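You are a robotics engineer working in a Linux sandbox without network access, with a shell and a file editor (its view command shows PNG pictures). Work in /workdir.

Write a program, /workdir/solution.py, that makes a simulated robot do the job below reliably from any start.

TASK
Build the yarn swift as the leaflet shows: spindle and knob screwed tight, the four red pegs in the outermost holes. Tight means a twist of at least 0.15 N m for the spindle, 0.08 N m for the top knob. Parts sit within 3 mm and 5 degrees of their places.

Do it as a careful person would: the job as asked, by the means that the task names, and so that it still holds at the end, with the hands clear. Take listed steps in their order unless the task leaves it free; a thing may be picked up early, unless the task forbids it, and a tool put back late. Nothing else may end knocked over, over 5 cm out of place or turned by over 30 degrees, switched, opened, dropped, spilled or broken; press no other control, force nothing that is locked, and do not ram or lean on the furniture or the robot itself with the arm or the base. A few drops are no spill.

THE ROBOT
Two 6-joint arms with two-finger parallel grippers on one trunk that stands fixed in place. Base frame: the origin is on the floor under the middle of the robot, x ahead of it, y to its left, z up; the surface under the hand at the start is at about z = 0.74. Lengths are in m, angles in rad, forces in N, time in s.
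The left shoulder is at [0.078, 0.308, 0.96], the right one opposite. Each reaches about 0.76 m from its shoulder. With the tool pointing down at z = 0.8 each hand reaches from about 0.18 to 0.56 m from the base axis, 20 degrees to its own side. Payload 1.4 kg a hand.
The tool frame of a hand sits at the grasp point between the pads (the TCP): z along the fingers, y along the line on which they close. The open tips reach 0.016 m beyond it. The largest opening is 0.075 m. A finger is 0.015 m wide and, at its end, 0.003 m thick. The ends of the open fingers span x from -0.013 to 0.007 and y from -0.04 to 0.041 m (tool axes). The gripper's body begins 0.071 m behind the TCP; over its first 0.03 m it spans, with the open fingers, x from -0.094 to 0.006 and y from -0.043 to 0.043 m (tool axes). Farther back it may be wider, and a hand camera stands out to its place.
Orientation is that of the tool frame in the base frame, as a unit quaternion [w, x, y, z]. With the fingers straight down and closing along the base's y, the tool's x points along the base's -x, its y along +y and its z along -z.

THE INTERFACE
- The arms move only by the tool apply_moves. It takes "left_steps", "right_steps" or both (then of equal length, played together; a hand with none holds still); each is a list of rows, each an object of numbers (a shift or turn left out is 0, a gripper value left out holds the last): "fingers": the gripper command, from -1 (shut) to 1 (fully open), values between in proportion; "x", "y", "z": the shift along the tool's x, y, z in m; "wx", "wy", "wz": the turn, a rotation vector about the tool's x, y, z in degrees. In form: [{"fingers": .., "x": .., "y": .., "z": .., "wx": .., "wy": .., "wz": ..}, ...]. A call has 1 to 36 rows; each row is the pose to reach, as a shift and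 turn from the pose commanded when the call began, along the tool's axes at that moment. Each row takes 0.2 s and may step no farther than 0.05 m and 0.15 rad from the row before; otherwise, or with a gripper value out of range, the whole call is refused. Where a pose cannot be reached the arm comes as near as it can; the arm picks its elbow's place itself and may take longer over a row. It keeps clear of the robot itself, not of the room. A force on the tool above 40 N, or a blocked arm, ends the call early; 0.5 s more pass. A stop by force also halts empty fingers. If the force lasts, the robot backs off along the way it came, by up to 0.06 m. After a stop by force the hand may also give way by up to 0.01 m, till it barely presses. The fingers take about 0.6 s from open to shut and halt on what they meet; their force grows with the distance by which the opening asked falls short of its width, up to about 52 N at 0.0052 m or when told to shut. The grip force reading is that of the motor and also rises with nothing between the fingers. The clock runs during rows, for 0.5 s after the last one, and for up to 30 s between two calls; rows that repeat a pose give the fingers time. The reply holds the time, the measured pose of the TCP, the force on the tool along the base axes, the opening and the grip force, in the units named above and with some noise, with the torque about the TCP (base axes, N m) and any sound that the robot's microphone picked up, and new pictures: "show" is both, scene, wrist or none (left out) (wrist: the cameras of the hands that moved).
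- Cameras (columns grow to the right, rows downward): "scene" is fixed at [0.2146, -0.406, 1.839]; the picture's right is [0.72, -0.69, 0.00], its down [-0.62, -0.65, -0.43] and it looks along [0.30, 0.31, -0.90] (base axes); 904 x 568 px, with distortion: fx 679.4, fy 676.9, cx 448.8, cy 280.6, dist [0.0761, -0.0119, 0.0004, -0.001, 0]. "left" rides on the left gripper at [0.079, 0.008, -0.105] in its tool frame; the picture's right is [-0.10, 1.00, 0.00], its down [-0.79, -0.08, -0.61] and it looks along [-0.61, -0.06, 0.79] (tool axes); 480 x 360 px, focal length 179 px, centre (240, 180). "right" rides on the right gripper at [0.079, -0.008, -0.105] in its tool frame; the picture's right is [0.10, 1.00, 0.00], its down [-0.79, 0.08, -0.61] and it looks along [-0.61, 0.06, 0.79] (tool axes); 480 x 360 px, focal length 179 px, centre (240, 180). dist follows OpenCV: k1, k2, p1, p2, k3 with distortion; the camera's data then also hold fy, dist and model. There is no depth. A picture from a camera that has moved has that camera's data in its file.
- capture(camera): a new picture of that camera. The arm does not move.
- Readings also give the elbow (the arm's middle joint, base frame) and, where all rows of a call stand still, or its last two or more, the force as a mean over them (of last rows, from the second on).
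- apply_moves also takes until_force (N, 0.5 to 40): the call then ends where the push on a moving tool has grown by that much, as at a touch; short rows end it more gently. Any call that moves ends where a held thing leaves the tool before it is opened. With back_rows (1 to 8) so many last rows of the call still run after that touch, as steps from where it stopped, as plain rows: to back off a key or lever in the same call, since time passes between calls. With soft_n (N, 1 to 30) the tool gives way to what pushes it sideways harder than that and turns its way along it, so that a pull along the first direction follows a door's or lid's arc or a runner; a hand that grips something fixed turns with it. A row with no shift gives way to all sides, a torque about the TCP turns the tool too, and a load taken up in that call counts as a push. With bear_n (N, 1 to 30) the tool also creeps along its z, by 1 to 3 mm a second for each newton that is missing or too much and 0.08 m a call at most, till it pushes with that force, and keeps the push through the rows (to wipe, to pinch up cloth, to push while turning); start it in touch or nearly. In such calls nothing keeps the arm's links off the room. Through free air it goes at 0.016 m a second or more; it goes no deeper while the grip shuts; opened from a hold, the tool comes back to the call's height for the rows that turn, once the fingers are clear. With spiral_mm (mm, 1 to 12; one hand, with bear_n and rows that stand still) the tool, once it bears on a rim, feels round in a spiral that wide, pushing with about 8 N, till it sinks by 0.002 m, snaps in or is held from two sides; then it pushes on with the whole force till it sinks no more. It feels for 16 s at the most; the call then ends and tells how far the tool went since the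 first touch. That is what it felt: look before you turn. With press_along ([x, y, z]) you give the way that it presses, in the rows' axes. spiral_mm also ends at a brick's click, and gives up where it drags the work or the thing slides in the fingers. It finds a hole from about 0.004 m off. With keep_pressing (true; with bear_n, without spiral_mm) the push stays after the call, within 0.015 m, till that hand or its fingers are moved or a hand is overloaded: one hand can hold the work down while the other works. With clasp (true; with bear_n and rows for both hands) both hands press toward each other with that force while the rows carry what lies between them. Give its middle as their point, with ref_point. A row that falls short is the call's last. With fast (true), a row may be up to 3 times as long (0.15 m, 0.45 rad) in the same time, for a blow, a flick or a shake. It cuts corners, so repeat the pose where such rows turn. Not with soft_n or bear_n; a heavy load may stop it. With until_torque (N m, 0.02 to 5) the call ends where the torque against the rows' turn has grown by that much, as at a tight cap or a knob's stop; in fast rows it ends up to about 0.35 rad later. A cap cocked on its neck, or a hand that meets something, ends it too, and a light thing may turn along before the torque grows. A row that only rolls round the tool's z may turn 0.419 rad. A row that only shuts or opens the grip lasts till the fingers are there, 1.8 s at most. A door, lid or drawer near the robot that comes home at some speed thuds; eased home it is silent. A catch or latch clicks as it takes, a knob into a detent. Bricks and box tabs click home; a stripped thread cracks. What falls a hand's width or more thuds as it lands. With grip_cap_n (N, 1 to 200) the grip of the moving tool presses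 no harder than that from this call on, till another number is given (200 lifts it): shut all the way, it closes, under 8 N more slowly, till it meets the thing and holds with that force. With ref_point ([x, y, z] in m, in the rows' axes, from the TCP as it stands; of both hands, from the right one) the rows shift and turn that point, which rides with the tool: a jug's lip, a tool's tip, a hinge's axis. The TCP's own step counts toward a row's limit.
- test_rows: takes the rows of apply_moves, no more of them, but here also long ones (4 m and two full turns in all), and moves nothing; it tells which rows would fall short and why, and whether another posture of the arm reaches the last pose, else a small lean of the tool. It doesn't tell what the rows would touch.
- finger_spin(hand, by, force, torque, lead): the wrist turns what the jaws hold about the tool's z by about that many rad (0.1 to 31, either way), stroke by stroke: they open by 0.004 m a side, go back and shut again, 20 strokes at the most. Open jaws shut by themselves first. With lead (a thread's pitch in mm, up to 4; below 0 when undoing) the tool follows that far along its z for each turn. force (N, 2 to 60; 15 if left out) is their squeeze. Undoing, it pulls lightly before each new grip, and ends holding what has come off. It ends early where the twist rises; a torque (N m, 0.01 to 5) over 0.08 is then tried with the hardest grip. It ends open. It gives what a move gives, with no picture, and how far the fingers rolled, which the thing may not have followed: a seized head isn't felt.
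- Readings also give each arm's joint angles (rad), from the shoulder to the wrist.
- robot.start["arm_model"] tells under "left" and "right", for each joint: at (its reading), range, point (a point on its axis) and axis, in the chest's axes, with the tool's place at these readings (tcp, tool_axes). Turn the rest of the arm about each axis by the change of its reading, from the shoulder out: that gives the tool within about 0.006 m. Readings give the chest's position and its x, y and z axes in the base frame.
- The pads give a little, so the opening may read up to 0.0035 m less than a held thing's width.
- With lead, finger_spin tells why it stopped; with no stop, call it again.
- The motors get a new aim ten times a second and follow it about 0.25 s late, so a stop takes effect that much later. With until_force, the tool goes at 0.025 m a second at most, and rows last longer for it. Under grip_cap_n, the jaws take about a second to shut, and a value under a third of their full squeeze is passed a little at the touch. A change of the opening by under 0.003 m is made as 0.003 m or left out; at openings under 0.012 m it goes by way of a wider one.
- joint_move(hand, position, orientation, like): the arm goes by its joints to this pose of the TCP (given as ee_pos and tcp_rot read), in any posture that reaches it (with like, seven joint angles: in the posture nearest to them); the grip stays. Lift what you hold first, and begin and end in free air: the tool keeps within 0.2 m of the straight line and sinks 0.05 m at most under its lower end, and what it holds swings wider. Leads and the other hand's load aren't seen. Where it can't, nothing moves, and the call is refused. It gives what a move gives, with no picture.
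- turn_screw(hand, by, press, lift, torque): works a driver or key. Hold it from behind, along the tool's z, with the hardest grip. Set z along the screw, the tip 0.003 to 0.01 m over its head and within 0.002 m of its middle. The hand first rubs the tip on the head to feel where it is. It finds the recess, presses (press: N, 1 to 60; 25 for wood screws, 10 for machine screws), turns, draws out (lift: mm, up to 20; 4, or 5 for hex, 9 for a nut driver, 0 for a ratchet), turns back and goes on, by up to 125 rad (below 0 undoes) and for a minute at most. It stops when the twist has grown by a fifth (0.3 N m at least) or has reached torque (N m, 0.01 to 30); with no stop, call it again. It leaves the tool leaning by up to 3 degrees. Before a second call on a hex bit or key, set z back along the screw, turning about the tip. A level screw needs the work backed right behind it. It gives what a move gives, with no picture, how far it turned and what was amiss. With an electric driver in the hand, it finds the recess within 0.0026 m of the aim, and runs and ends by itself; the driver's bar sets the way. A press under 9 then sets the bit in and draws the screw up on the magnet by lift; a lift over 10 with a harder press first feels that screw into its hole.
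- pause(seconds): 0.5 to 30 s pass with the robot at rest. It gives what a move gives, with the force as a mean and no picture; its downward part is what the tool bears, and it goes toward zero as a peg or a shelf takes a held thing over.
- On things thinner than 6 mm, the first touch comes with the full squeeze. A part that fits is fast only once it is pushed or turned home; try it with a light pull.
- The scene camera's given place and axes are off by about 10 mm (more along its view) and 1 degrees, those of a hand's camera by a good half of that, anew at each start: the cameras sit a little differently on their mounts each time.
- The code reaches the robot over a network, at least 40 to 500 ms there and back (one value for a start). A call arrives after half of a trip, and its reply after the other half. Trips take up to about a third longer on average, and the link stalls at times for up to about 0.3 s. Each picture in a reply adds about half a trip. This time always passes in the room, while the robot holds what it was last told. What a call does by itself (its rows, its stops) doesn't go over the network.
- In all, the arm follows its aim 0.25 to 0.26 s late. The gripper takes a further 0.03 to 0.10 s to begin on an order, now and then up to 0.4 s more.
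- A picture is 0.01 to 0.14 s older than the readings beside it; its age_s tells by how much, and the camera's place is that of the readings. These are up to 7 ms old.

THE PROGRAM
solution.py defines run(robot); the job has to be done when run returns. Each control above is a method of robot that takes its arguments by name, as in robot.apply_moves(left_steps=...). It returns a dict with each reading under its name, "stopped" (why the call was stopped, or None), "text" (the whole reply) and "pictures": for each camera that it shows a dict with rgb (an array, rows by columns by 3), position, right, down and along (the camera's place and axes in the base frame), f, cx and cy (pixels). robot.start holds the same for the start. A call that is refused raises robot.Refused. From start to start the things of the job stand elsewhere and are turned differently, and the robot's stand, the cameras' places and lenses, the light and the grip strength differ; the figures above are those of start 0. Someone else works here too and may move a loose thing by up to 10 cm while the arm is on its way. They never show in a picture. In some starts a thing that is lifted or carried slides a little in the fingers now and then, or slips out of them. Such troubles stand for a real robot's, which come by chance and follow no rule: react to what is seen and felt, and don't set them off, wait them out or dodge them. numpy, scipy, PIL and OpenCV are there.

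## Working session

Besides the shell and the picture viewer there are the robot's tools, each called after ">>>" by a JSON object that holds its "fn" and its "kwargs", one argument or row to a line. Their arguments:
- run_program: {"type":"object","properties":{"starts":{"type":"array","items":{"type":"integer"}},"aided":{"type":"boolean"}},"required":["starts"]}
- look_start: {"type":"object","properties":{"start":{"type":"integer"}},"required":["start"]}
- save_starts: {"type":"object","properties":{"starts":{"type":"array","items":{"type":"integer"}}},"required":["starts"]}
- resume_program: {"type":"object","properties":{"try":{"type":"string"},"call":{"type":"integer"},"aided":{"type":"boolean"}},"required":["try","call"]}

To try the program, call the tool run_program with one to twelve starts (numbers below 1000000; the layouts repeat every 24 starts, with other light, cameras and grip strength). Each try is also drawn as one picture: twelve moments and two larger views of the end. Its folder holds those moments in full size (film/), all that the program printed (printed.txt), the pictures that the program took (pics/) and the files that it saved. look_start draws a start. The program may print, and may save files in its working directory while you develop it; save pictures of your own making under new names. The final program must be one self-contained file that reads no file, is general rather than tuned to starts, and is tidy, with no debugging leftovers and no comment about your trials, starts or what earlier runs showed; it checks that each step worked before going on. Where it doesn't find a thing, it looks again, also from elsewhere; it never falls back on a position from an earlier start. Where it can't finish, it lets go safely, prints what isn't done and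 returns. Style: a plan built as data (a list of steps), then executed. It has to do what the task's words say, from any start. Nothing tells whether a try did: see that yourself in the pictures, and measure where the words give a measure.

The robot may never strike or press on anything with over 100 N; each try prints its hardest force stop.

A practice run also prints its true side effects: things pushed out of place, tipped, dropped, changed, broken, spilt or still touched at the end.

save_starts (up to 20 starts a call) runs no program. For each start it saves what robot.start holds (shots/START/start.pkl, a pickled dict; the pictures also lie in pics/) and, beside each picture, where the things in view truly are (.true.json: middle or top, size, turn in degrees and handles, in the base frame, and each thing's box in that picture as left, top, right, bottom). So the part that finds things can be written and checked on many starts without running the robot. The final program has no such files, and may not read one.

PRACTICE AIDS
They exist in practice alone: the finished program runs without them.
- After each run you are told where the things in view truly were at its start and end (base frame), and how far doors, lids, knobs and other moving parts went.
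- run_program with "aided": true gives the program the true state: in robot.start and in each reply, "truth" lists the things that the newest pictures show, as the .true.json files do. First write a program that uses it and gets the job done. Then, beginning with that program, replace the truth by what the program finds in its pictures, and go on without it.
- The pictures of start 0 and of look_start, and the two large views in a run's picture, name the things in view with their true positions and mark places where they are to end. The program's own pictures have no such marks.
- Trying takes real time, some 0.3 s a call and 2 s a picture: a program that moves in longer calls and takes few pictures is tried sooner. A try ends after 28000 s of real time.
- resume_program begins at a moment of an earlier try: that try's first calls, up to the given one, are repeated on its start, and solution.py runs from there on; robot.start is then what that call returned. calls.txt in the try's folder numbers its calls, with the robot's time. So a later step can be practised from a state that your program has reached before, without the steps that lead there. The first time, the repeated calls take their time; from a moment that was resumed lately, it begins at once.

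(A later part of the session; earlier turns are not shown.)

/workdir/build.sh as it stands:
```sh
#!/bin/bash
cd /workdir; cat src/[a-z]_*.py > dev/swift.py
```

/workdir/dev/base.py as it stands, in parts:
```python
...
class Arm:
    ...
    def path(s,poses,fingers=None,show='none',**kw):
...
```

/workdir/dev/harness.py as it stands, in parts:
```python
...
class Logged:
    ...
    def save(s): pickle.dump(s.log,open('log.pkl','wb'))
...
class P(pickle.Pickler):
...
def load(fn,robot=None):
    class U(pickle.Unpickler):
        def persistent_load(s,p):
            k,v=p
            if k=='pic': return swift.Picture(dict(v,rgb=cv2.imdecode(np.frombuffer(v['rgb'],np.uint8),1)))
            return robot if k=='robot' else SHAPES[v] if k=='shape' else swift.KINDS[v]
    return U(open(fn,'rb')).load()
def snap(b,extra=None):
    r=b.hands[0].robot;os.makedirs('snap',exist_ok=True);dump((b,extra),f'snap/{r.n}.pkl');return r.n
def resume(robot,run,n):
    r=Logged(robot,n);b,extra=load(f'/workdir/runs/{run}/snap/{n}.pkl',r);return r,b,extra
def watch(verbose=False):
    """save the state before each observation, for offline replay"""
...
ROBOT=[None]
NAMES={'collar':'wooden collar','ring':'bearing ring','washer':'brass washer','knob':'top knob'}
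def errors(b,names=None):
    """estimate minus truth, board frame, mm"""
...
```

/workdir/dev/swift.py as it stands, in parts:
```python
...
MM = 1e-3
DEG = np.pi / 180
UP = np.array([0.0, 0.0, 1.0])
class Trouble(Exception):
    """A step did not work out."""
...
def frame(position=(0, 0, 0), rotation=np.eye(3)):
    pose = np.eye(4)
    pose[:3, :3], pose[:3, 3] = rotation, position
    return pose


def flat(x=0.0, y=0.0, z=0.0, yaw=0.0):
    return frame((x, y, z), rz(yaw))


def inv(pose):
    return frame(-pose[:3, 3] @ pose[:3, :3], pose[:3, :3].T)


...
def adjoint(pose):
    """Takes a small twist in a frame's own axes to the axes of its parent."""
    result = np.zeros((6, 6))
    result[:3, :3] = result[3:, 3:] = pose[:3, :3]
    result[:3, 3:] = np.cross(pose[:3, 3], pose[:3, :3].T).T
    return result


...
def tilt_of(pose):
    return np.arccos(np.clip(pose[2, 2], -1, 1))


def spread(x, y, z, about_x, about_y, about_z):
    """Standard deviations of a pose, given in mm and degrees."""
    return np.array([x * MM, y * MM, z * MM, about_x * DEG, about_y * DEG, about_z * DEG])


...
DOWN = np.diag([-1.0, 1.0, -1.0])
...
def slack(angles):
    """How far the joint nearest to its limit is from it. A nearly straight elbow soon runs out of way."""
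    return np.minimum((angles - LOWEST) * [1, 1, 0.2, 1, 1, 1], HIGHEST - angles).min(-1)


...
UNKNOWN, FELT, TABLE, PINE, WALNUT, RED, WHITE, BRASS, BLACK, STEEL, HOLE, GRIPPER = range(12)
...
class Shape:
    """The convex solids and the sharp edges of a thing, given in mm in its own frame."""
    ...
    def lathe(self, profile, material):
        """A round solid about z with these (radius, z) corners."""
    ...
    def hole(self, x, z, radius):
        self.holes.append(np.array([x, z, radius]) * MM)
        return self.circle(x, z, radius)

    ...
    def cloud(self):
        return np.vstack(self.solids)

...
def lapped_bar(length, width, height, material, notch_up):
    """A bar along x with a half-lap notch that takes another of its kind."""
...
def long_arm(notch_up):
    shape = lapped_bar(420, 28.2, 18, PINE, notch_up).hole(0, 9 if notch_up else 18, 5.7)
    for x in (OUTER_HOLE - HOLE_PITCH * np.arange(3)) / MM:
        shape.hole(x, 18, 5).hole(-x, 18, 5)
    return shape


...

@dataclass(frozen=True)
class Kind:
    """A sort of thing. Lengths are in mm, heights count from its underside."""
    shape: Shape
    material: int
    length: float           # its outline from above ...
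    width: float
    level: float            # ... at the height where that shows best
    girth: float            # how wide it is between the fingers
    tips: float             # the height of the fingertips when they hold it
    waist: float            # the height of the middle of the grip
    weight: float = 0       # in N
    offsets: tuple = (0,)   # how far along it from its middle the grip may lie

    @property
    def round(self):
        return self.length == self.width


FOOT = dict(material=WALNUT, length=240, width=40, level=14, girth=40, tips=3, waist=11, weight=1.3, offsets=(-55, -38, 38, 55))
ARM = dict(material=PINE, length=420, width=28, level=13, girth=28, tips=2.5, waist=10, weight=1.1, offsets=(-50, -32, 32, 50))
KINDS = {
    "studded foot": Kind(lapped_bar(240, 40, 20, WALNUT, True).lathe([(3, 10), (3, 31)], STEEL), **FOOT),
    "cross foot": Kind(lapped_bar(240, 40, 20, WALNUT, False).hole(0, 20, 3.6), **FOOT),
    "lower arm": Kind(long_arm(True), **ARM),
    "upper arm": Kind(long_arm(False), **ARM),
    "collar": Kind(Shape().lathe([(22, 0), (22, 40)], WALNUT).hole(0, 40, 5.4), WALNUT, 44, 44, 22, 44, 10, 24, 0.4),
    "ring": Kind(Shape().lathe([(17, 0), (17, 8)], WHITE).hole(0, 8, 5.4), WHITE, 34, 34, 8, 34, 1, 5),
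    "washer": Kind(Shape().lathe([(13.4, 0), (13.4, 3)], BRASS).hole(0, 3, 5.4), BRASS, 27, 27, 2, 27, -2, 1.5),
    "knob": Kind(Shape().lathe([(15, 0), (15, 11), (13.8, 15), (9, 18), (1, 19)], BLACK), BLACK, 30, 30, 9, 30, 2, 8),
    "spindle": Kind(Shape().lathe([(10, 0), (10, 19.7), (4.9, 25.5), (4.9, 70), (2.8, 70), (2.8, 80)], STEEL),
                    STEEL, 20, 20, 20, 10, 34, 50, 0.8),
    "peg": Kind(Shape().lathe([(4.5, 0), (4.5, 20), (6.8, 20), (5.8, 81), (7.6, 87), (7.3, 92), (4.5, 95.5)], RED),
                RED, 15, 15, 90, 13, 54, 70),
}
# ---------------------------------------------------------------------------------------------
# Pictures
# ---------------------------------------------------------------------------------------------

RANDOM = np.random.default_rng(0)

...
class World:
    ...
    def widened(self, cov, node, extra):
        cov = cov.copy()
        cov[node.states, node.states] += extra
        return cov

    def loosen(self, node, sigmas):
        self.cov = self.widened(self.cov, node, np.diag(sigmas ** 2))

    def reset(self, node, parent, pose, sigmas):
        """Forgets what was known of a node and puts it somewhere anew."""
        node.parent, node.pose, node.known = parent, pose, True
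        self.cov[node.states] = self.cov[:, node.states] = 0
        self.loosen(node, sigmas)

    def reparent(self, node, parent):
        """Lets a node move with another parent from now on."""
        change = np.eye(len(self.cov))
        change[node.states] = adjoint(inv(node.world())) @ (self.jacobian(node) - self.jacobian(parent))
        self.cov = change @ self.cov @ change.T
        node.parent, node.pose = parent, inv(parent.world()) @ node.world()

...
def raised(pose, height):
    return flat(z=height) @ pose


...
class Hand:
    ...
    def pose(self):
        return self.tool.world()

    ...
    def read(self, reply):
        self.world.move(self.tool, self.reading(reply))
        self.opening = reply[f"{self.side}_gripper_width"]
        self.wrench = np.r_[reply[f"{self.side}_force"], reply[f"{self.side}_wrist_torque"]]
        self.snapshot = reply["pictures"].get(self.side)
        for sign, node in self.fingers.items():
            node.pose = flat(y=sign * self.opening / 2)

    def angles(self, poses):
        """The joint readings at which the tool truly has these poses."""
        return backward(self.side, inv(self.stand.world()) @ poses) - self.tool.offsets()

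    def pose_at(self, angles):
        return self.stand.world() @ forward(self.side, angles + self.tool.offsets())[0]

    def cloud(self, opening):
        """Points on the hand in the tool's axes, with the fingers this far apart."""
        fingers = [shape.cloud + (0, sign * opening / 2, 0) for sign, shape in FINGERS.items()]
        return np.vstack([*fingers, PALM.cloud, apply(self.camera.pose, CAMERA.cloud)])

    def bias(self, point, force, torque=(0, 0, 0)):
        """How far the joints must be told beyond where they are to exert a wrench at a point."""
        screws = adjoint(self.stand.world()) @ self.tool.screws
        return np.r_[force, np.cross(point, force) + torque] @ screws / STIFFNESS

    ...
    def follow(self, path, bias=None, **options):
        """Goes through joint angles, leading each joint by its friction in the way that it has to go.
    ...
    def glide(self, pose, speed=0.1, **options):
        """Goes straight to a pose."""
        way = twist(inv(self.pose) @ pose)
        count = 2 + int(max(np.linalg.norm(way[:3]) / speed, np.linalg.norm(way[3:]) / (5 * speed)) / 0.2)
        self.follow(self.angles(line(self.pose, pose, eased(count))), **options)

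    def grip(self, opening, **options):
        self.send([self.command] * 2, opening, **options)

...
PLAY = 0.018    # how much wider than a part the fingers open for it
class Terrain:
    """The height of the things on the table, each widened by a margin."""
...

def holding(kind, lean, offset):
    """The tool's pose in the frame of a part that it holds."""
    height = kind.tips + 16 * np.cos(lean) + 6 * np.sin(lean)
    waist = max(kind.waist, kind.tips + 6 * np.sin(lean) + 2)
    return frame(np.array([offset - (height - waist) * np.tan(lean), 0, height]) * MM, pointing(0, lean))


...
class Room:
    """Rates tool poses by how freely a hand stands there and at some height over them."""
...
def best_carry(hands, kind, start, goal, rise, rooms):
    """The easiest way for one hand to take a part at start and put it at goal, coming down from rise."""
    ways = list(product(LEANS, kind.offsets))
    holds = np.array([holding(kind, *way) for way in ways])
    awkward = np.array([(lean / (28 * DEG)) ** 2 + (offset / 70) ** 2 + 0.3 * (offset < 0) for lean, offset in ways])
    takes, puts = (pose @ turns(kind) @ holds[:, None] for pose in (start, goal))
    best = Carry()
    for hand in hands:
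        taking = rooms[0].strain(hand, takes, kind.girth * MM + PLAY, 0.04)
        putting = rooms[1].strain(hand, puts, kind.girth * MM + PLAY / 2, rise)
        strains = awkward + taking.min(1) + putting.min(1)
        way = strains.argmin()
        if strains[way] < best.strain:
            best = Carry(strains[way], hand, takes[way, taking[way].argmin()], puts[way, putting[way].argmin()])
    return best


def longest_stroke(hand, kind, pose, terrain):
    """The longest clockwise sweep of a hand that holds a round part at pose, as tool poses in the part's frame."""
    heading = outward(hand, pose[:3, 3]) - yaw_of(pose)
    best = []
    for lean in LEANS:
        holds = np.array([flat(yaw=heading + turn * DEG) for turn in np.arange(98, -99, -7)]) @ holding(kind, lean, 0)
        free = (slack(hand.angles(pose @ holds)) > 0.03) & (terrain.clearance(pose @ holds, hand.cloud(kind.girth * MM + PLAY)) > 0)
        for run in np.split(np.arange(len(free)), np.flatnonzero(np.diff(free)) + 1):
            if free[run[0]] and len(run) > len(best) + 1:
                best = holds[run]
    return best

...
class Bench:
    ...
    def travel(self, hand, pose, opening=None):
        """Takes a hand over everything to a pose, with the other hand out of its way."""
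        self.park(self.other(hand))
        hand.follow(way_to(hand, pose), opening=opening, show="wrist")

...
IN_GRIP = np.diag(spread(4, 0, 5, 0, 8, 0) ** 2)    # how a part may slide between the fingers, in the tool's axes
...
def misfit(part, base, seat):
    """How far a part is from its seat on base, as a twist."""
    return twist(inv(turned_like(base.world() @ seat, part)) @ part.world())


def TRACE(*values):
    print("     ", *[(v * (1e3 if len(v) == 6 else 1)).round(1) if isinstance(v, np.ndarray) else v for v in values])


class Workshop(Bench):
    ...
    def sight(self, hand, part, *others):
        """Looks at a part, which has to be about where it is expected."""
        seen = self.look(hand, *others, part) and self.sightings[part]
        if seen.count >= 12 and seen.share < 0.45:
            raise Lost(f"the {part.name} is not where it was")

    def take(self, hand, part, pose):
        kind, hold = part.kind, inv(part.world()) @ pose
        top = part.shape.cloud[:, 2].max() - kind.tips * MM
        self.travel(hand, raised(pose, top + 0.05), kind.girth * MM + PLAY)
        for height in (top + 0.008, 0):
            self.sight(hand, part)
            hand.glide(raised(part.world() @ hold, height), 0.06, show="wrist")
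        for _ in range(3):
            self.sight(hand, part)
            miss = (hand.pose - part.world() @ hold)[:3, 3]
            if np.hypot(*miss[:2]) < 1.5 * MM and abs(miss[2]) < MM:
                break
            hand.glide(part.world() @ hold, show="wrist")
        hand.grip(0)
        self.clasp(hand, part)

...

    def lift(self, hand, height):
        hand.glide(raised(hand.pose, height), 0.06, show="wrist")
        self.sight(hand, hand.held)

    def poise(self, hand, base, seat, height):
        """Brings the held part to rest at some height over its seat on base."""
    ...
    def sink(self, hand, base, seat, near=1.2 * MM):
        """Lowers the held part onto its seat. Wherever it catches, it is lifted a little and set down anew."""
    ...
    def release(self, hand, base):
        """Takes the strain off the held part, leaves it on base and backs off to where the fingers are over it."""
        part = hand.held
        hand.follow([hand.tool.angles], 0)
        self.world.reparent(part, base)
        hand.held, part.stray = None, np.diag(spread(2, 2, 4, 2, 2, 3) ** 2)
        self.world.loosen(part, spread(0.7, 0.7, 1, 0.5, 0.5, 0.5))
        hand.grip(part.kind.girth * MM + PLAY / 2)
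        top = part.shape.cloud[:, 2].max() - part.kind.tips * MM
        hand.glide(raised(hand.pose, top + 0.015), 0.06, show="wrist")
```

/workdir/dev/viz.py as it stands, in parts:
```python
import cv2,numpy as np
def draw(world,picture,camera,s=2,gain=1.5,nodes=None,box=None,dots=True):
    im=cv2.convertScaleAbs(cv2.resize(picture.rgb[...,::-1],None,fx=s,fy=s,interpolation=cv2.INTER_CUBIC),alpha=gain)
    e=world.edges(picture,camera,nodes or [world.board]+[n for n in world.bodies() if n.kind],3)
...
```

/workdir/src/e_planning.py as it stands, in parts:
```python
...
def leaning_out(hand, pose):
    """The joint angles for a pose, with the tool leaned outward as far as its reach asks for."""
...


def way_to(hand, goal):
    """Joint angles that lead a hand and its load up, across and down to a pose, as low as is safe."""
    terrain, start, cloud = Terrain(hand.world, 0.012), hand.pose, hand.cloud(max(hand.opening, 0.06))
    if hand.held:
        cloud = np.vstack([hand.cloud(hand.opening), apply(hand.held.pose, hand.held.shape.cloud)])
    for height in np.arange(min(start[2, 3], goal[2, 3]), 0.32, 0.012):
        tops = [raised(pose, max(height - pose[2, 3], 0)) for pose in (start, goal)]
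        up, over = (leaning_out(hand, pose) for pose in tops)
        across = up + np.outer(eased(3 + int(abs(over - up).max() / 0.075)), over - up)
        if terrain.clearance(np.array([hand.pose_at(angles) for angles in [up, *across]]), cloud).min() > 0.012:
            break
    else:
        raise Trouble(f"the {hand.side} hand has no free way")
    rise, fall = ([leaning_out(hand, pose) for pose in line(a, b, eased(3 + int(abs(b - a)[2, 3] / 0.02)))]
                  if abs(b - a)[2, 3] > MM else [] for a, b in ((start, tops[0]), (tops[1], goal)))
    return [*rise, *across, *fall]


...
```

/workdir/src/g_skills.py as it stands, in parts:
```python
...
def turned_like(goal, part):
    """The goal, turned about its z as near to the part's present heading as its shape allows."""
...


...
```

```bash
cd /workdir && python - <<'EOF'
import re
p='src/b_shapes.py';s=open(p).read()
i=s.index('@dataclass(frozen=True)\nclass Kind')
s=s[:i]+'''@dataclass(frozen=True)
class Grip:
    """How the fingers hold an upright thing. Lengths are in mm, heights count from its underside."""
    girth: float            # how wide it is between the fingers
    tips: float             # the height of the fingertips
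    waist: float            # the height of the middle of the grip
    offsets: tuple = (0,)   # how far along it from its middle the grip may lie


@dataclass(frozen=True)
class Kind:
    """A sort of thing. Lengths are in mm."""
    shape: Shape
    material: int
    length: float           # its outline from above ...
    width: float
    level: float            # ... at the height where that shows best
    grip: Grip
    weight: float = 0       # in N

    @property
    def round(self):
        return self.length == self.width


FOOT = (WALNUT, 240, 40, 14, Grip(40, 3, 11, (-55, -38, 38, 55)), 1.3)
ARM = (PINE, 420, 28, 13, Grip(28, 2.5, 10, (-70, -50, -34, 34, 50, 70)), 1.1)
KINDS = {
    "studded foot": Kind(lapped_bar(240, 40, 20, WALNUT, True).lathe([(3, 10), (3, 31)], STEEL), *FOOT),
    "cross foot": Kind(lapped_bar(240, 40, 20, WALNUT, False).hole(0, 20, 3.6), *FOOT),
    "lower arm": Kind(long_arm(True), *ARM),
    "upper arm": Kind(long_arm(False), *ARM),
    "collar": Kind(Shape().lathe([(22, 0), (22, 40)], WALNUT).hole(0, 40, 5.4), WALNUT, 44, 44, 22, Grip(44, 10, 24), 0.4),
    "ring": Kind(Shape().lathe([(17, 0), (17, 8)], WHITE).hole(0, 8, 5.4), WHITE, 34, 34, 8, Grip(34, 1, 5)),
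    "washer": Kind(Shape().lathe([(13.4, 0), (13.4, 3)], BRASS).hole(0, 3, 5.4), BRASS, 27, 27, 2, Grip(27, -2, 1.5)),
    "knob": Kind(Shape().lathe([(15, 0), (15, 11), (13.8, 15), (9, 18), (1, 19)], BLACK), BLACK, 30, 30, 9, Grip(30, 2, 8)),
    "spindle": Kind(Shape().lathe([(10, 0), (10, 19.7), (4.9, 25.5), (4.9, 70), (2.8, 70), (2.8, 80)], STEEL),
                    STEEL, 20, 20, 20, Grip(10, 34, 50), 0.8),
    "peg": Kind(Shape().lathe([(4.5, 0), (4.5, 20), (6.8, 20), (5.8, 81), (7.6, 87), (7.3, 92), (4.5, 95.5)], RED),
                RED, 15, 15, 90, Grip(13, 54, 70)),
}
'''
open(p,'w').write(s)
p='src/e_planning.py';s=open(p).read()
s=s.replace('''def holding(kind, lean, offset):
    """The tool's pose in the frame of a part that it holds."""
    height = kind.tips + 16 * np.cos(lean) + 6 * np.sin(lean)
    waist = max(kind.waist, kind.tips + 6 * np.sin(lean) + 2)''','''def holding(grip, lean, offset):
    """The tool's pose in the frame of a part that it holds."""
    height = grip.tips + 16 * np.cos(lean) + 6 * np.sin(lean)
    waist = max(grip.waist, grip.tips + 6 * np.sin(lean) + 2)''')
s=s.replace('kind.offsets','kind.grip.offsets').replace('holding(kind, *way)','holding(kind.grip, *way)')
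s=s.replace('takes, kind.girth','takes, kind.grip.girth').replace('puts, kind.girth','puts, kind.grip.girth')
s=s.replace('def longest_stroke(hand, kind,','def longest_stroke(hand, grip,').replace('holding(kind, lean, 0)','holding(grip, lean, 0)').replace('hand.cloud(kind.girth','hand.cloud(grip.girth')
open(p,'w').write(s)

p='src/g_skills.py';s=open(p).read()
i=s.index('    def take(self');j=s.index('    def lift(')
s=s[:i]+'''    def reach(self, hand, part, hold, grip):
        """Brings the open fingers round a part from above, to the pose hold in its frame."""
        top = part.shape.cloud[:, 2].max() - grip.tips * MM
        self.travel(hand, raised(part.world() @ hold, top + 0.05), grip.girth * MM + PLAY)
        for height in (top + 0.008, 0):
            self.sight(hand, part)
            hand.glide(raised(part.world() @ hold, height), 0.06, show="wrist")

    def shut(self, hand, part, hold, grip):
        """Corrects the pose of the fingers round a part and closes them on it."""
        for _ in range(3):
            self.sight(hand, part)
            miss = (hand.pose - part.world() @ hold)[:3, 3]
            TRACE("shut", miss * 1e3)
            if np.hypot(*miss[:2]) < 1.5 * MM and abs(miss[2]) < MM:
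                break
            hand.glide(part.world() @ hold, show="wrist")
        hand.grip(0)
        if not -4 < hand.opening / MM - grip.girth < 2.5:
            raise Trouble(f"the fingers did not close on the {part.name}")

    def take(self, hand, part, pose):
        """Grips a part, which centres it between the fingers."""
        world, hold = self.world, inv(part.world()) @ pose
        self.reach(hand, part, hold, part.kind.grip)
        self.shut(hand, part, hold, part.kind.grip)
        world.reparent(part, hand.tool)
        axes = adjoint(inv(frame(rotation=part.pose[:3, :3])))
        hand.held, part.stray = part, axes @ IN_GRIP @ axes.T
        world.cov = world.widened(world.cov, part, axes @ np.diag(spread(0.7, 2, 0.5, 0.5, 0.5, 1) ** 2) @ axes.T)

'''+s[j:]
i=s.index('        hand.grip(part.kind.girth * MM + PLAY / 2)')
s=s[:i]+'''        self.withdraw(hand, part, part.kind.grip)

    def withdraw(self, hand, part, grip):
        hand.grip(grip.girth * MM + PLAY / 2)
        hand.glide(raised(hand.pose, part.shape.cloud[:, 2].max() - grip.tips * MM + 0.015), 0.06, show="wrist")

    def fit(self, part, base, seat, hover, near):
        goal = base.world() @ seat
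        room = Room(self.world, [part])
        carry = best_carry(self.hands, part.kind, part.world(), goal, hover + 0.02, (room, room))
        hand = carry.hand
        TRACE("carry", part.name, hand and hand.side, round(carry.strain, 2))
        self.take(hand, part, carry.take)
        self.lift(hand, 0.025)
        self.travel(hand, raised(carry.put, hover + 0.015))
        self.sight(hand, part, base)
        self.poise(hand, base, seat, hover)
        TRACE("poised", misfit(part, base, seat))
        self.sink(hand, base, seat, near)
        self.release(hand, base)
        self.sight(hand, part, base)
        TRACE("left", misfit(part, base, seat))

    def screw(self, part, base, seat, grip, torque, press):
        """Turns a part clockwise, stroke by stroke, till it resists with more than torque."""
        world, terrain = self.world, Terrain(self.world, 0.003, [part])
        hand, holds = max(((hand, longest_stroke(hand, grip, part.world(), terrain)) for hand in self.hands[::-1]),
                          key=lambda way: len(way[1]))
        self.reach(hand, part, holds[0], grip)
        for _ in range(30):
            self.shut(hand, part, holds[0], grip)
            axis, height = part.world(), misfit(part, base, seat)[2]
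            readings = []
            for chunk in np.array_split(holds[1:], len(holds) // (2 if height < 2 * MM else 7)):
                hand.follow(hand.angles(axis @ chunk), hand.bias(axis[:3, 3], -press * UP))
                readings.append(hand.wrench[5])
                if hand.wrench[5] > torque:
                    break
            TRACE("stroke", round(height * 1e3, 1), np.round(readings, 2).tolist())
            world.loosen(base, spread(1, 1, 0, 0, 0, 4))
            world.loosen(part, spread(0, 0, 0.7, 0, 0, 0))
            hand.follow([hand.tool.angles], 0)
            if readings[-1] > torque:
                self.withdraw(hand, part, grip)
                self.sight(hand, part, base)
                return
            hand.grip(grip.girth * MM + PLAY)
            hand.follow(hand.angles(part.world() @ holds[::-1]), show="wrist")
        raise Trouble(f"the {part.name} does not get tight")
'''
open(p,'w').write(s)
EOF
./build.sh; cat > solution.py <<'EOF'
import sys,time; sys.path.insert(0,'/workdir/dev')
from swift import *
from harness import *
def tr(name): 
    t=ROBOT[0].seen[name][0];return t['centre'],t['yaw'],t['tilt']
def run(robot):
    robot,b,_=resume(robot,'020_start9',31);ROBOT[0]=robot;W=b.world;watch(False);P=b.parts;base=P['studded foot']
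    t0=time.time()
    def done(k): print('==',k,snap(b),round(time.time()-t0),tr(NAMES.get(k,k)),tr('studded foot'),errors(b,[k,'studded foot']))
    try:
        b.fit(P['spindle'],base,flat(z=.02),.015,7.5*MM);done('spindle')
        b.screw(P['spindle'],base,flat(z=.02),Grip(20,3,11),.23,14);done('spindle')
        b.fit(P['collar'],base,flat(z=.02),.084,1.5*MM);done('collar')
        b.fit(P['ring'],base,flat(z=.06),.044,1.5*MM);done('ring')
    except Trouble as e: print(e)
    finally: robot.save();print(robot.n);snap(b)
EOF
ls runs/020_start9/snap; sed -n 28,34p runs/020_start9/calls.txt | cut -c1-150
```

```text
31.pkl
37.pkl
41.pkl
28 93.2 s apply_moves
29 94.5 s apply_moves
30 95.8 s apply_moves
31 97.6 s apply_moves
32 103.6 s apply_moves
33 108.1 s apply_moves
34 110.2 s apply_moves
```

>>> {"fn": "resume_program", "kwargs": {
  "try": "020_start9",
  "call": 31,
  "aided": true
}}

```text
start 9: the program ran to its end; ended at 135 s after 14 calls; force stops 0; side effects: none; picture: runs/027_start9/film.png
truly, at the start (base frame, m): studded foot middle [0.485, 0.0, 0.763], turned -90.0 degrees; cross foot middle [0.475, -0.335, 0.758], turned 0.0 degrees; wooden collar middle [0.576, -0.112, 0.768], turned 89.0 degrees; bearing ring middle [0.472, -0.403, 0.744], turned 140.0 degrees; lower arm middle [0.278, 0.0, 0.757], turned -90.0 degrees; upper arm middle [0.338, 0.0, 0.757], turned -90.0 degrees; brass washer middle [0.305, -0.27, 0.758], turned -90.0 degrees; skein peg middle [0.56, 0.325, 0.796], turned -90.0 degrees; skein peg middle [0.49, 0.325, 0.796], turned -90.0 degrees; skein peg middle [0.56, 0.27, 0.796], turned -90.0 degrees; skein peg middle [0.49, 0.27, 0.796], turned -90.0 degrees; spindle middle [0.56, 0.19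, 0.788], turned -90.0 degrees; top knob middle [0.45, -0.255, 0.757], turned -90.0 degrees; tea towel middle [0.402, 0.501, 0.76], its own corners [[0.445, 0.488, 0.741], [0.481, 0.608, 0.742], [0.404, 0.588, 0.742], [0.287, 0.444, 0.741]], 24% lying open; work board middle [0.43, 0.0, 0.752], turned -90.0 degrees
truly, at the end (base frame, m): studded foot middle [0.484, 0.0, 0.763], turned -90.0 degrees; cross foot middle [0.484, -0.001, 0.758], turned 0.0 degrees; wooden collar middle [0.576, -0.112, 0.768], turned 89.0 degrees; bearing ring middle [0.472, -0.403, 0.744], turned 140.0 degrees; lower arm middle [0.278, 0.0, 0.757], turned -90.0 degrees; upper arm middle [0.338, 0.0, 0.757], turned -90.0 degrees; brass washer middle [0.305, -0.27, 0.758], turned -90.0 degrees; skein peg middle [0.56, 0.325, 0.796], turned -90.0 degrees; skein peg middle [0.49, 0.325, 0.796], turned -90.0 degrees; skein peg middle [0.56, 0.27, 0.796], turned -90.0 degrees; skein peg middle [0.49, 0.27, 0.796], turned -90.0 degrees; spindle middle [0.484, 0.0, 0.814], turned -120.0 degrees; top knob middle [0.45, -0.255, 0.757], turned -90.0 degrees; work board middle [0.43, 0.0, 0.752], turned -90.0 degrees; swift leaflet middle [0.731, -0.335, 0.873], turned -90.0 degrees
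      carry spindle left 1.28
      shut [ 0.9 -0.4  0.5]
      poised [-0.3  0.9 12.9  3.2  0.2 -0. ]
      0 [ 0.6  0.3  6.4  1.1 -2.9  0. ] [-0.8  1.2  2.5] [0. 0. 0.]
      left [ 0.1  0.4  7.1 -2.7 -8.1 -0. ]
== spindle 44 26 ([0.484, 0.0, 0.814], -120.0, 0) ([0.484, 0.0, 0.763], -90.0, 0) studd [0, 0, 0] spind [0, 0, 1]
the left arm does not reach far enough
45
```

```bash
cd /workdir && python - <<'EOF'
p='src/g_skills.py';s=open(p).read()
s=s.replace('''        self.sight(hand, part, base)
        TRACE("left", misfit(part, base, seat))
''','''        self.confirm(hand, part, base, seat, near)

    def confirm(self, hand, part, base, seat, near):
        """Checks that a part sits no higher than near over its seat, and from now on takes it to be there."""
        self.sight(hand, part, base)
        miss = misfit(part, base, seat)
        TRACE("left", miss)
        if np.hypot(*miss[:2]) > 2.5 * MM or miss[2] > near + MM or np.linalg.norm(miss[3:5]) > 4 * DEG:
            raise Trouble(f"the {part.name} does not sit right")
        height = miss[2] if near > 3 * MM else 0
        pose = inv(base.world()) @ raised(turned_like(base.world() @ seat, part), height)
        self.world.reset(part, base, pose, spread(0.3, 0.3, 0.1 + 100 * abs(height), 0.1, 0.1, 0.3))
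        part.stray = None
''')
s=s.replace('''        self.reach(hand, part, holds[0], grip)
        for _ in range(30):
''','''        middle = slack(hand.angles(raised(part.world() @ holds, 0.08))).argmax()
        self.reach(hand, part, holds[middle], grip)
        back = holds[middle::-1]
        for _ in range(30):
            hand.follow(hand.angles(part.world() @ back), show="wrist")
''')
s=s.replace('''            if readings[-1] > torque:
                self.withdraw(hand, part, grip)
                self.sight(hand, part, base)
                return
            hand.grip(grip.girth * MM + PLAY)
            hand.follow(hand.angles(part.world() @ holds[::-1]), show="wrist")
''','''            hand.grip(grip.girth * MM + PLAY)
            back = holds[::-1]
            if readings[-1] > torque:
                here = np.abs(hand.angles(axis @ holds) - hand.tool.angles).sum(1).argmin()
                hand.follow(hand.angles(axis @ holds[np.linspace(here, middle, 1 + abs(here - middle)).astype(int)]))
                self.withdraw(hand, part, grip)
                self.confirm(hand, part, base, seat, 1.5 * MM)
                return
''')
open(p,'w').write(s)
p='solution.py';s=open(p).read()
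s=s.replace("'020_start9',31","'027_start9',44").replace("b.fit(P['spindle'],base,flat(z=.02),.015,7.5*MM);done('spindle')","b.confirm(b.hands[1],P['spindle'],base,flat(z=.02),7.5*MM)")
open(p,'w').write(s)
EOF
./build.sh
```

```text
(no output)
```

>>> {"fn": "resume_program", "kwargs": {
  "try": "027_start9",
  "call": 44,
  "aided": true
}}

```text
start 9: the program ran to its end; ended at 132 s after 2 calls; force stops 0; side effects: none; picture: runs/028_start9/film.png
truly, at the start (base frame, m): studded foot middle [0.485, 0.0, 0.763], turned -90.0 degrees; cross foot middle [0.475, -0.335, 0.758], turned 0.0 degrees; wooden collar middle [0.576, -0.112, 0.768], turned 89.0 degrees; bearing ring middle [0.472, -0.403, 0.744], turned 140.0 degrees; lower arm middle [0.278, 0.0, 0.757], turned -90.0 degrees; upper arm middle [0.338, 0.0, 0.757], turned -90.0 degrees; brass washer middle [0.305, -0.27, 0.758], turned -90.0 degrees; skein peg middle [0.56, 0.325, 0.796], turned -90.0 degrees; skein peg middle [0.49, 0.325, 0.796], turned -90.0 degrees; skein peg middle [0.56, 0.27, 0.796], turned -90.0 degrees; skein peg middle [0.49, 0.27, 0.796], turned -90.0 degrees; spindle middle [0.56, 0.19, 0.788], turned -90.0 degrees; top knob middle [0.45, -0.255, 0.757], turned -90.0 degrees; tea towel middle [0.402, 0.501, 0.76], its own corners [[0.445, 0.488, 0.741], [0.481, 0.608, 0.742], [0.404, 0.588, 0.742], [0.287, 0.444, 0.741]], 24% lying open; work board middle [0.43, 0.0, 0.752], turned -90.0 degrees
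truly, at the end (base frame, m): studded foot middle [0.484, 0.0, 0.763], turned -90.0 degrees; cross foot middle [0.484, -0.001, 0.758], turned 0.0 degrees; wooden collar middle [0.576, -0.112, 0.768], turned 89.0 degrees; bearing ring middle [0.472, -0.403, 0.744], turned 140.0 degrees; lower arm middle [0.278, 0.0, 0.757], turned -90.0 degrees; upper arm middle [0.338, 0.0, 0.757], turned -90.0 degrees; brass washer middle [0.305, -0.27, 0.758], turned -90.0 degrees; skein peg middle [0.56, 0.325, 0.796], turned -90.0 degrees; skein peg middle [0.49, 0.325, 0.796], turned -90.0 degrees; skein peg middle [0.56, 0.27, 0.796], turned -90.0 degrees; skein peg middle [0.49, 0.27, 0.796], turned -90.0 degrees; spindle middle [0.484, 0.0, 0.814], turned -120.0 degrees; top knob middle [0.45, -0.255, 0.757], turned -90.0 degrees; work board middle [0.43, 0.0, 0.752], turned -90.0 degrees; swift leaflet middle [0.731, -0.335, 0.873], turned -90.0 degrees
      left [ 0.   0.4  7.4 -3.9 -8.8 -0. ]
the left arm does not reach far enough
46
```

```bash
cd /workdir && cat > tmp/t.py <<'EOF'
import sys; sys.path.insert(0,'/workdir/dev')
from swift import *
from harness import *
b,_=load('/workdir/runs/028_start9/snap/46.pkl');W=b.world;part=b.parts['spindle'];grip=Grip(20,3,11)
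T=Terrain(W,.003,[part])
for h in b.hands:
    holds=longest_stroke(h,grip,part.world(),T);print(h.side,len(holds))
    if len(holds):
        print(tilt_of(holds[0]@frame(rotation=DOWN))/DEG)
        for z in (0,.04,.08): print(slack(h.angles(raised(part.world()@holds,z)))[::2])
        print(h.angles(raised(part.world()@holds,.08))[::4])
EOF
python tmp/t.py
```

```text
right 29
10.000000000000012
[0.06 0.06 0.06 0.06 0.06 0.06 0.06 0.06 0.06 0.06 0.06 0.06 0.06 0.06 0.06]
[0.03 0.03 0.03 0.03 0.03 0.03 0.03 0.03 0.03 0.03 0.03 0.03 0.03 0.03 0.03]
[-0.09 -0.05 -0.05 -0.05 -0.05 -0.05 -0.05 -0.05 -0.05 -0.05 -0.05 -0.05 -0.05 -0.05 -0.08]
[[ 0.65  1.25  0.24  1.62  0.19  1.65]
 [ 0.65  1.25  0.24  1.54  0.18  1.16]
 [ 0.64  1.25  0.24  1.47  0.13  0.67]
 [ 0.63  1.25  0.24  1.43  0.06  0.2 ]
 [ 0.62  1.25  0.24  1.43 -0.03 -0.27]
 [ 0.61  1.25  0.24  1.47 -0.1  -0.74]
 [ 0.6   1.25  0.24  1.54 -0.15 -1.23]
 [ 0.6   1.25  0.24  1.62 -0.16 -1.72]]
left 29
10.000000000000012
[0.06 0.06 0.06 0.06 0.06 0.06 0.06 0.06 0.06 0.06 0.06 0.06 0.06 0.06 0.06]
[0.03 0.03 0.03 0.03 0.03 0.03 0.03 0.03 0.03 0.03 0.03 0.03 0.03 0.03 0.03]
[-0.03 -0.03 -0.03 -0.03 -0.03 -0.03 -0.03 -0.03 -0.03 -0.03 -0.03 -0.03 -0.03 -0.03 -0.03]
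[[-0.63  1.19  0.36  1.53  0.21  1.66]
 [-0.64  1.19  0.36  1.44  0.2   1.17]
 [-0.64  1.19  0.37  1.37  0.15  0.69]
 [-0.65  1.19  0.37  1.33  0.08  0.21]
 [-0.66  1.19  0.37  1.33 -0.   -0.26]
 [-0.68  1.19  0.37  1.37 -0.08 -0.73]
 [-0.68  1.19  0.36  1.44 -0.13 -1.22]
 [-0.68  1.19  0.36  1.53 -0.14 -1.71]]
```

```bash
cd /workdir && python - <<'EOF'
p='src/g_skills.py';s=open(p).read()
s=s.replace('''        for height in (top + 0.008, 0):
            self.sight(hand, part)
            hand.glide(raised(part.world() @ hold, height), 0.06, show="wrist")
''','''        self.sight(hand, part)
        hand.glide(within_reach(hand, raised(part.world() @ hold, top + 0.008)), 0.06, show="wrist")
        self.sight(hand, part)
        hand.glide(part.world() @ hold, 0.06, show="wrist")
''')
s=s.replace('''        hand.glide(raised(hand.pose, part.shape.cloud[:, 2].max() - grip.tips * MM + 0.015), 0.06, show="wrist")
''','''        top = part.shape.cloud[:, 2].max() - grip.tips * MM
        hand.glide(within_reach(hand, raised(hand.pose, top + 0.015)), 0.06, show="wrist")
''')
s=s.replace("middle = slack(hand.angles(raised(part.world() @ holds, 0.08))).argmax()","middle = len(holds) // 2")
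open(p,'w').write(s)
p='src/e_planning.py';s=open(p).read()
s=s.replace('''def way_to(hand''','''def within_reach(hand, pose):
    return hand.pose_at(leaning_out(hand, pose))


def way_to(hand''')
open(p,'w').write(s)
EOF
./build.sh
```

```text
(no output)
```

>>> {"fn": "resume_program", "kwargs": {
  "try": "027_start9",
  "call": 44,
  "aided": true
}}

```text
start 9: the program ran to its end; ended at 497 s after 157 calls; force stops 0; side effects: ys bearing is still touched; picture: runs/029_start9/film.png
truly, at the start (base frame, m): studded foot middle [0.485, 0.0, 0.763], turned -90.0 degrees; cross foot middle [0.475, -0.335, 0.758], turned 0.0 degrees; wooden collar middle [0.576, -0.112, 0.768], turned 89.0 degrees; bearing ring middle [0.472, -0.403, 0.744], turned 140.0 degrees; lower arm middle [0.278, 0.0, 0.757], turned -90.0 degrees; upper arm middle [0.338, 0.0, 0.757], turned -90.0 degrees; brass washer middle [0.305, -0.27, 0.758], turned -90.0 degrees; skein peg middle [0.56, 0.325, 0.796], turned -90.0 degrees; skein peg middle [0.49, 0.325, 0.796], turned -90.0 degrees; skein peg middle [0.56, 0.27, 0.796], turned -90.0 degrees; skein peg middle [0.49, 0.27, 0.796], turned -90.0 degrees; spindle middle [0.56, 0.19, 0.788], turned -90.0 degrees; top knob middle [0.45, -0.255, 0.757], turned -90.0 degrees; tea towel middle [0.402, 0.501, 0.76], its own corners [[0.445, 0.488, 0.741], [0.481, 0.608, 0.742], [0.404, 0.588, 0.742], [0.287, 0.444, 0.741]], 24% lying open; work board middle [0.43, 0.0, 0.752], turned -90.0 degrees
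truly, at the end (base frame, m): studded foot middle [0.482, 0.001, 0.764], turned -92.0 degrees; cross foot middle [0.482, 0.001, 0.758], turned -1.0 degrees; wooden collar middle [0.482, 0.001, 0.788], turned 107.0 degrees; bearing ring middle [0.474, -0.405, 0.77], turned 140.0 degrees; lower arm middle [0.278, 0.0, 0.757], turned -90.0 degrees; upper arm middle [0.338, 0.0, 0.757], turned -90.0 degrees; brass washer middle [0.305, -0.27, 0.758], turned -90.0 degrees; skein peg middle [0.56, 0.325, 0.796], turned -90.0 degrees; skein peg middle [0.49, 0.325, 0.796], turned -90.0 degrees; skein peg middle [0.56, 0.27, 0.796], turned -90.0 degrees; skein peg middle [0.49, 0.27, 0.796], turned -90.0 degrees; spindle middle [0.482, 0.001, 0.808], turned -147.0 degrees; top knob middle [0.45, -0.255, 0.757], turned -90.0 degrees; tea towel middle [0.402, 0.501, 0.76], its own corners [[0.445, 0.488, 0.741], [0.481, 0.608, 0.742], [0.404, 0.588, 0.742], [0.287, 0.444, 0.741]], 24% lying open; swift leaflet middle [0.731, -0.335, 0.873], turned -90.0 degrees; work board middle [0.43, 0.0, 0.752], turned -90.0 degrees
.8 -1.4  3.3]
      shut [ 0.7 -0.9  3. ]
      shut [-0.5  0.7 -0.1]
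      stroke 3.5 [0.06, 0.01, 0.07, 0.06]
      shut [-0.5 -0.7 -2.6]
      shut [-1.7  0.7 -2.5]
      shut [ 1.1 -1.1  0.9]
      stroke 3.2 [0.01, 0.01, 0.11, 0.11]
      shut [-0.1  1.7  2.3]
      shut [-0.1  2.6 -2.9]
      shut [2.6 0.6 3.4]
      stroke 3.7 [0.43]
      left [-0.1 -0.2  2.1 -4.8 -2.8 -0. ]
== spindle 161 236 ([0.483, 0.001, 0.808], -148.0, 0) ([0.483, 0.001, 0.764], -92.0, 0) studd [-1, -1, -1] spind [-1, -1, 0]
      carry collar right 1.57
      shut [ 0.7 -0.4  0.6]
      poised [-0.9  0.9 85.9 -0.8 -1.1 -0. ]
      0 [ 0.7 -0.  78.7  3.8 -4.6  0. ] [-1.  -0.3  1.1] [0. 0. 0.]
      0 [-0.1 -1.5 68.1 -2.6 -1.1 -0. ] [-0.9 -0.6  0.6] [0. 0. 0.]
      0 [-0.1 -0.5 58.2  0.6  1.4 -0. ] [0.8 0.3 0.7] [0. 0. 0.]
      0 [ 0.  -0.8 47.5  1.8  1.1 -0. ] [ 0.6 -0.3  0. ] [0. 0. 0.]
      0 [ 0.7 -1.2 40.  -5.3 -6.2 -0. ] [-0.1  0.3  3.7] [0. 0. 0.]
      1 [  2.5  -0.4  40.   -1.8 -14.9  -0. ] [ 1.2 -0.5  5.9] [1.  0.1 0. ]
      2 [ 0.3 -0.6 39.8 -0.1 -4.7 -0. ] [-0.9 -1.3  3.9] [ 1.2 -0.1  0. ]
      3 [-0.4 -0.  39.8 -0.  -3.2 -0. ] [1.  1.4 4.6] [ 1.1 -0.2  0. ]
      4 [ 0.8  0.4 39.8  2.2 -8.2  0. ] [ 1.1 -0.4  3.8] [1.3 0.1 0. ]
      5 [ 0.2  0.3 39.9 -0.2 -7.5 -0. ] [-0.1 -1.6  3.9] [1.4 0.2 0. ]
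      6 [ 0.4  1.6 40.1  5.6 -6.9  0. ] [ 0.5 -1.   3.3] [1.2 0.8 0. ]
      7 [ 0.4 -0.7 39.9 -2.1 -8.1 -0. ] [0.3 0.5 3.4] [1.5 0.8 0. ]
      8 [-0.3 -0.1 39.9  1.2 -4.7  0. ] [0.6 0.8 3.8] [1.6 0.5 0. ]
      9 [ 0.2  0.1 40.   3.2 -9.8  0. ] [0.5 0.1 4.2] [1.3 0.6 0. ]
      10 [-0.2 -0.3 40.   3.1 -7.   0. ] [1.7 1.1 4.5] [1.6 0.7 0. ]
      11 [ 1.  -0.  40.  -1.9 -8.  -0. ] [-1.1 -1.1  2.4] [1.8 0.3 0. ]
      12 [-1.3  0.  40.   0.9  0.  -0. ] [1.2 0.9 4.5] [1.2 0.7 0. ]
      13 [-0.7 -0.2 40.  -1.5 -3.9 -0. ] [1.4 1.  4.3] [1.3 0.2 0. ]
      0 [ 0.5  0.8 34.9  1.1 -2.8  0. ] [-0.2 -0.6  1.5] [1.3 0.2 0. ]
      0 [ 0.9  0.9 26.3  3.1 -9.7  0. ] [-1.9 -1.4  0.7] [1.3 0.2 0. ]
      0 [ 1.   0.8 17.6  3.6 -9.1  0. ] [0.6 0.9 0.9] [1.3 0.2 0. ]
      0 [ 1.   0.8  8.9  3.7 -9.2  0. ] [0.8 0.2 1.8] [1.3 0.2 0. ]
      0 [ 1.2  0.9  0.7  3.9 -9.5  0. ] [0.5 0.2 0.1] [1.3 0.2 0. ]
      left [  0.5   0.5  -0.3   1.2 -13.8   0. ]
== collar 195 322 ([0.482, 0.001, 0.788], 107.0, 0) ([0.482, 0.001, 0.764], -92.0, 0) studd [1, 0, -1] colla [1, 0, 0]
      carry ring right 1.16
      shut [-1.  -1.3  0.2]
      shut [-0.7 -0.8  0.1]
the ring is not where it was
201
```

```bash
cd /workdir && head -48 runs/029_start9/printed.txt | cut -c1-200; python dev/show.py 029 198 199 201 -s 3 -b 160,150,340,300
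```

```text
      left [-0.   0.4  7.5 -3.2 -8.5 -0. ]
      shut [-1.7 -1.2 -3.5]
      shut [ 0. -1.  7.]
      shut [-1.8  1.8 -4.1]
      stroke 7.5 [0.03, 0.04, 0.06, 0.09]
      shut [-0.5 -0.5 -0.5]
      stroke 7.3 [0.03, 0.08, 0.07, 0.09]
      shut [-0.4 -0.4  0.1]
      stroke 6.8 [0.05, 0.04, 0.04, 0.09]
      shut [-1.2 -0.2 -0.6]
      stroke 6.4 [0.04, 0.06, 0.08, 0.09]
      shut [-0.5 -0.   0.4]
      stroke 5.8 [0.04, 0.06, 0.08, 0.08]
      shut [-0.3 -1.1  0.2]
      stroke 5.2 [0.03, 0.08, 0.1, 0.06]
      shut [-1.9 -0.2 -2.4]
      shut [ 1.6 -1.2  6.2]
      shut [ 0.6 -0.5 -0.4]
      stroke 4.9 [0.03, 0.09, 0.07, 0.07]
      shut [-1.4 -0.7 -1.6]
      shut [-1.7  0.2 -2.6]
      shut [-0.8  1.8 -2.7]
      stroke 4.3 [0.01, 0.07, 0.05, 0.09]
      shut [ 0.4 -1.3  4.4]
      shut [ 0.6 -0.9 -0.4]
      stroke 3.8 [0.03, 0.12, 0.06, 0.08]
      shut [ 0.8 -1.4  3.3]
      shut [ 0.7 -0.9  3. ]
      shut [-0.5  0.7 -0.1]
      stroke 3.5 [0.06, 0.01, 0.07, 0.06]
      shut [-0.5 -0.7 -2.6]
      shut [-1.7  0.7 -2.5]
      shut [ 1.1 -1.1  0.9]
      stroke 3.2 [0.01, 0.01, 0.11, 0.11]
      shut [-0.1  1.7  2.3]
      shut [-0.1  2.6 -2.9]
      shut [2.6 0.6 3.4]
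      stroke 3.7 [0.43]
      left [-0.1 -0.2  2.1 -4.8 -2.8 -0. ]
== spindle 161 236 ([0.483, 0.001, 0.808], -148.0, 0) ([0.483, 0.001, 0.764], -92.0, 0) studd [-1, -1, -1] spind [-1, -1, 0]
      carry collar right 1.57
      shut [ 0.7 -0.4  0.6]
      poised [-0.9  0.9 85.9 -0.8 -1.1 -0. ]
      0 [ 0.7 -0.  78.7  3.8 -4.6  0. ] [-1.  -0.3  1.1] [0. 0. 0.]
      0 [-0.1 -1.5 68.1 -2.6 -1.1 -0. ] [-0.9 -0.6  0.6] [0. 0. 0.]
      0 [-0.1 -0.5 58.2  0.6  1.4 -0. ] [0.8 0.3 0.7] [0. 0. 0.]
      0 [ 0.  -0.8 47.5  1.8  1.1 -0. ] [ 0.6 -0.3  0. ] [0. 0. 0.]
      0 [ 0.7 -1.2 40.  -5.3 -6.2 -0. ] [-0.1  0.3  3.7] [0. 0. 0.]
198 {'board': (79, 0.39), 'ring': (144, 0.57)}
199 {'board': (80, 0.39), 'ring': (145, 0.58)}
201 {'board': (79, 0.38), 'ring': (125, 0.25), 'knob': (46, 1.0)}
```

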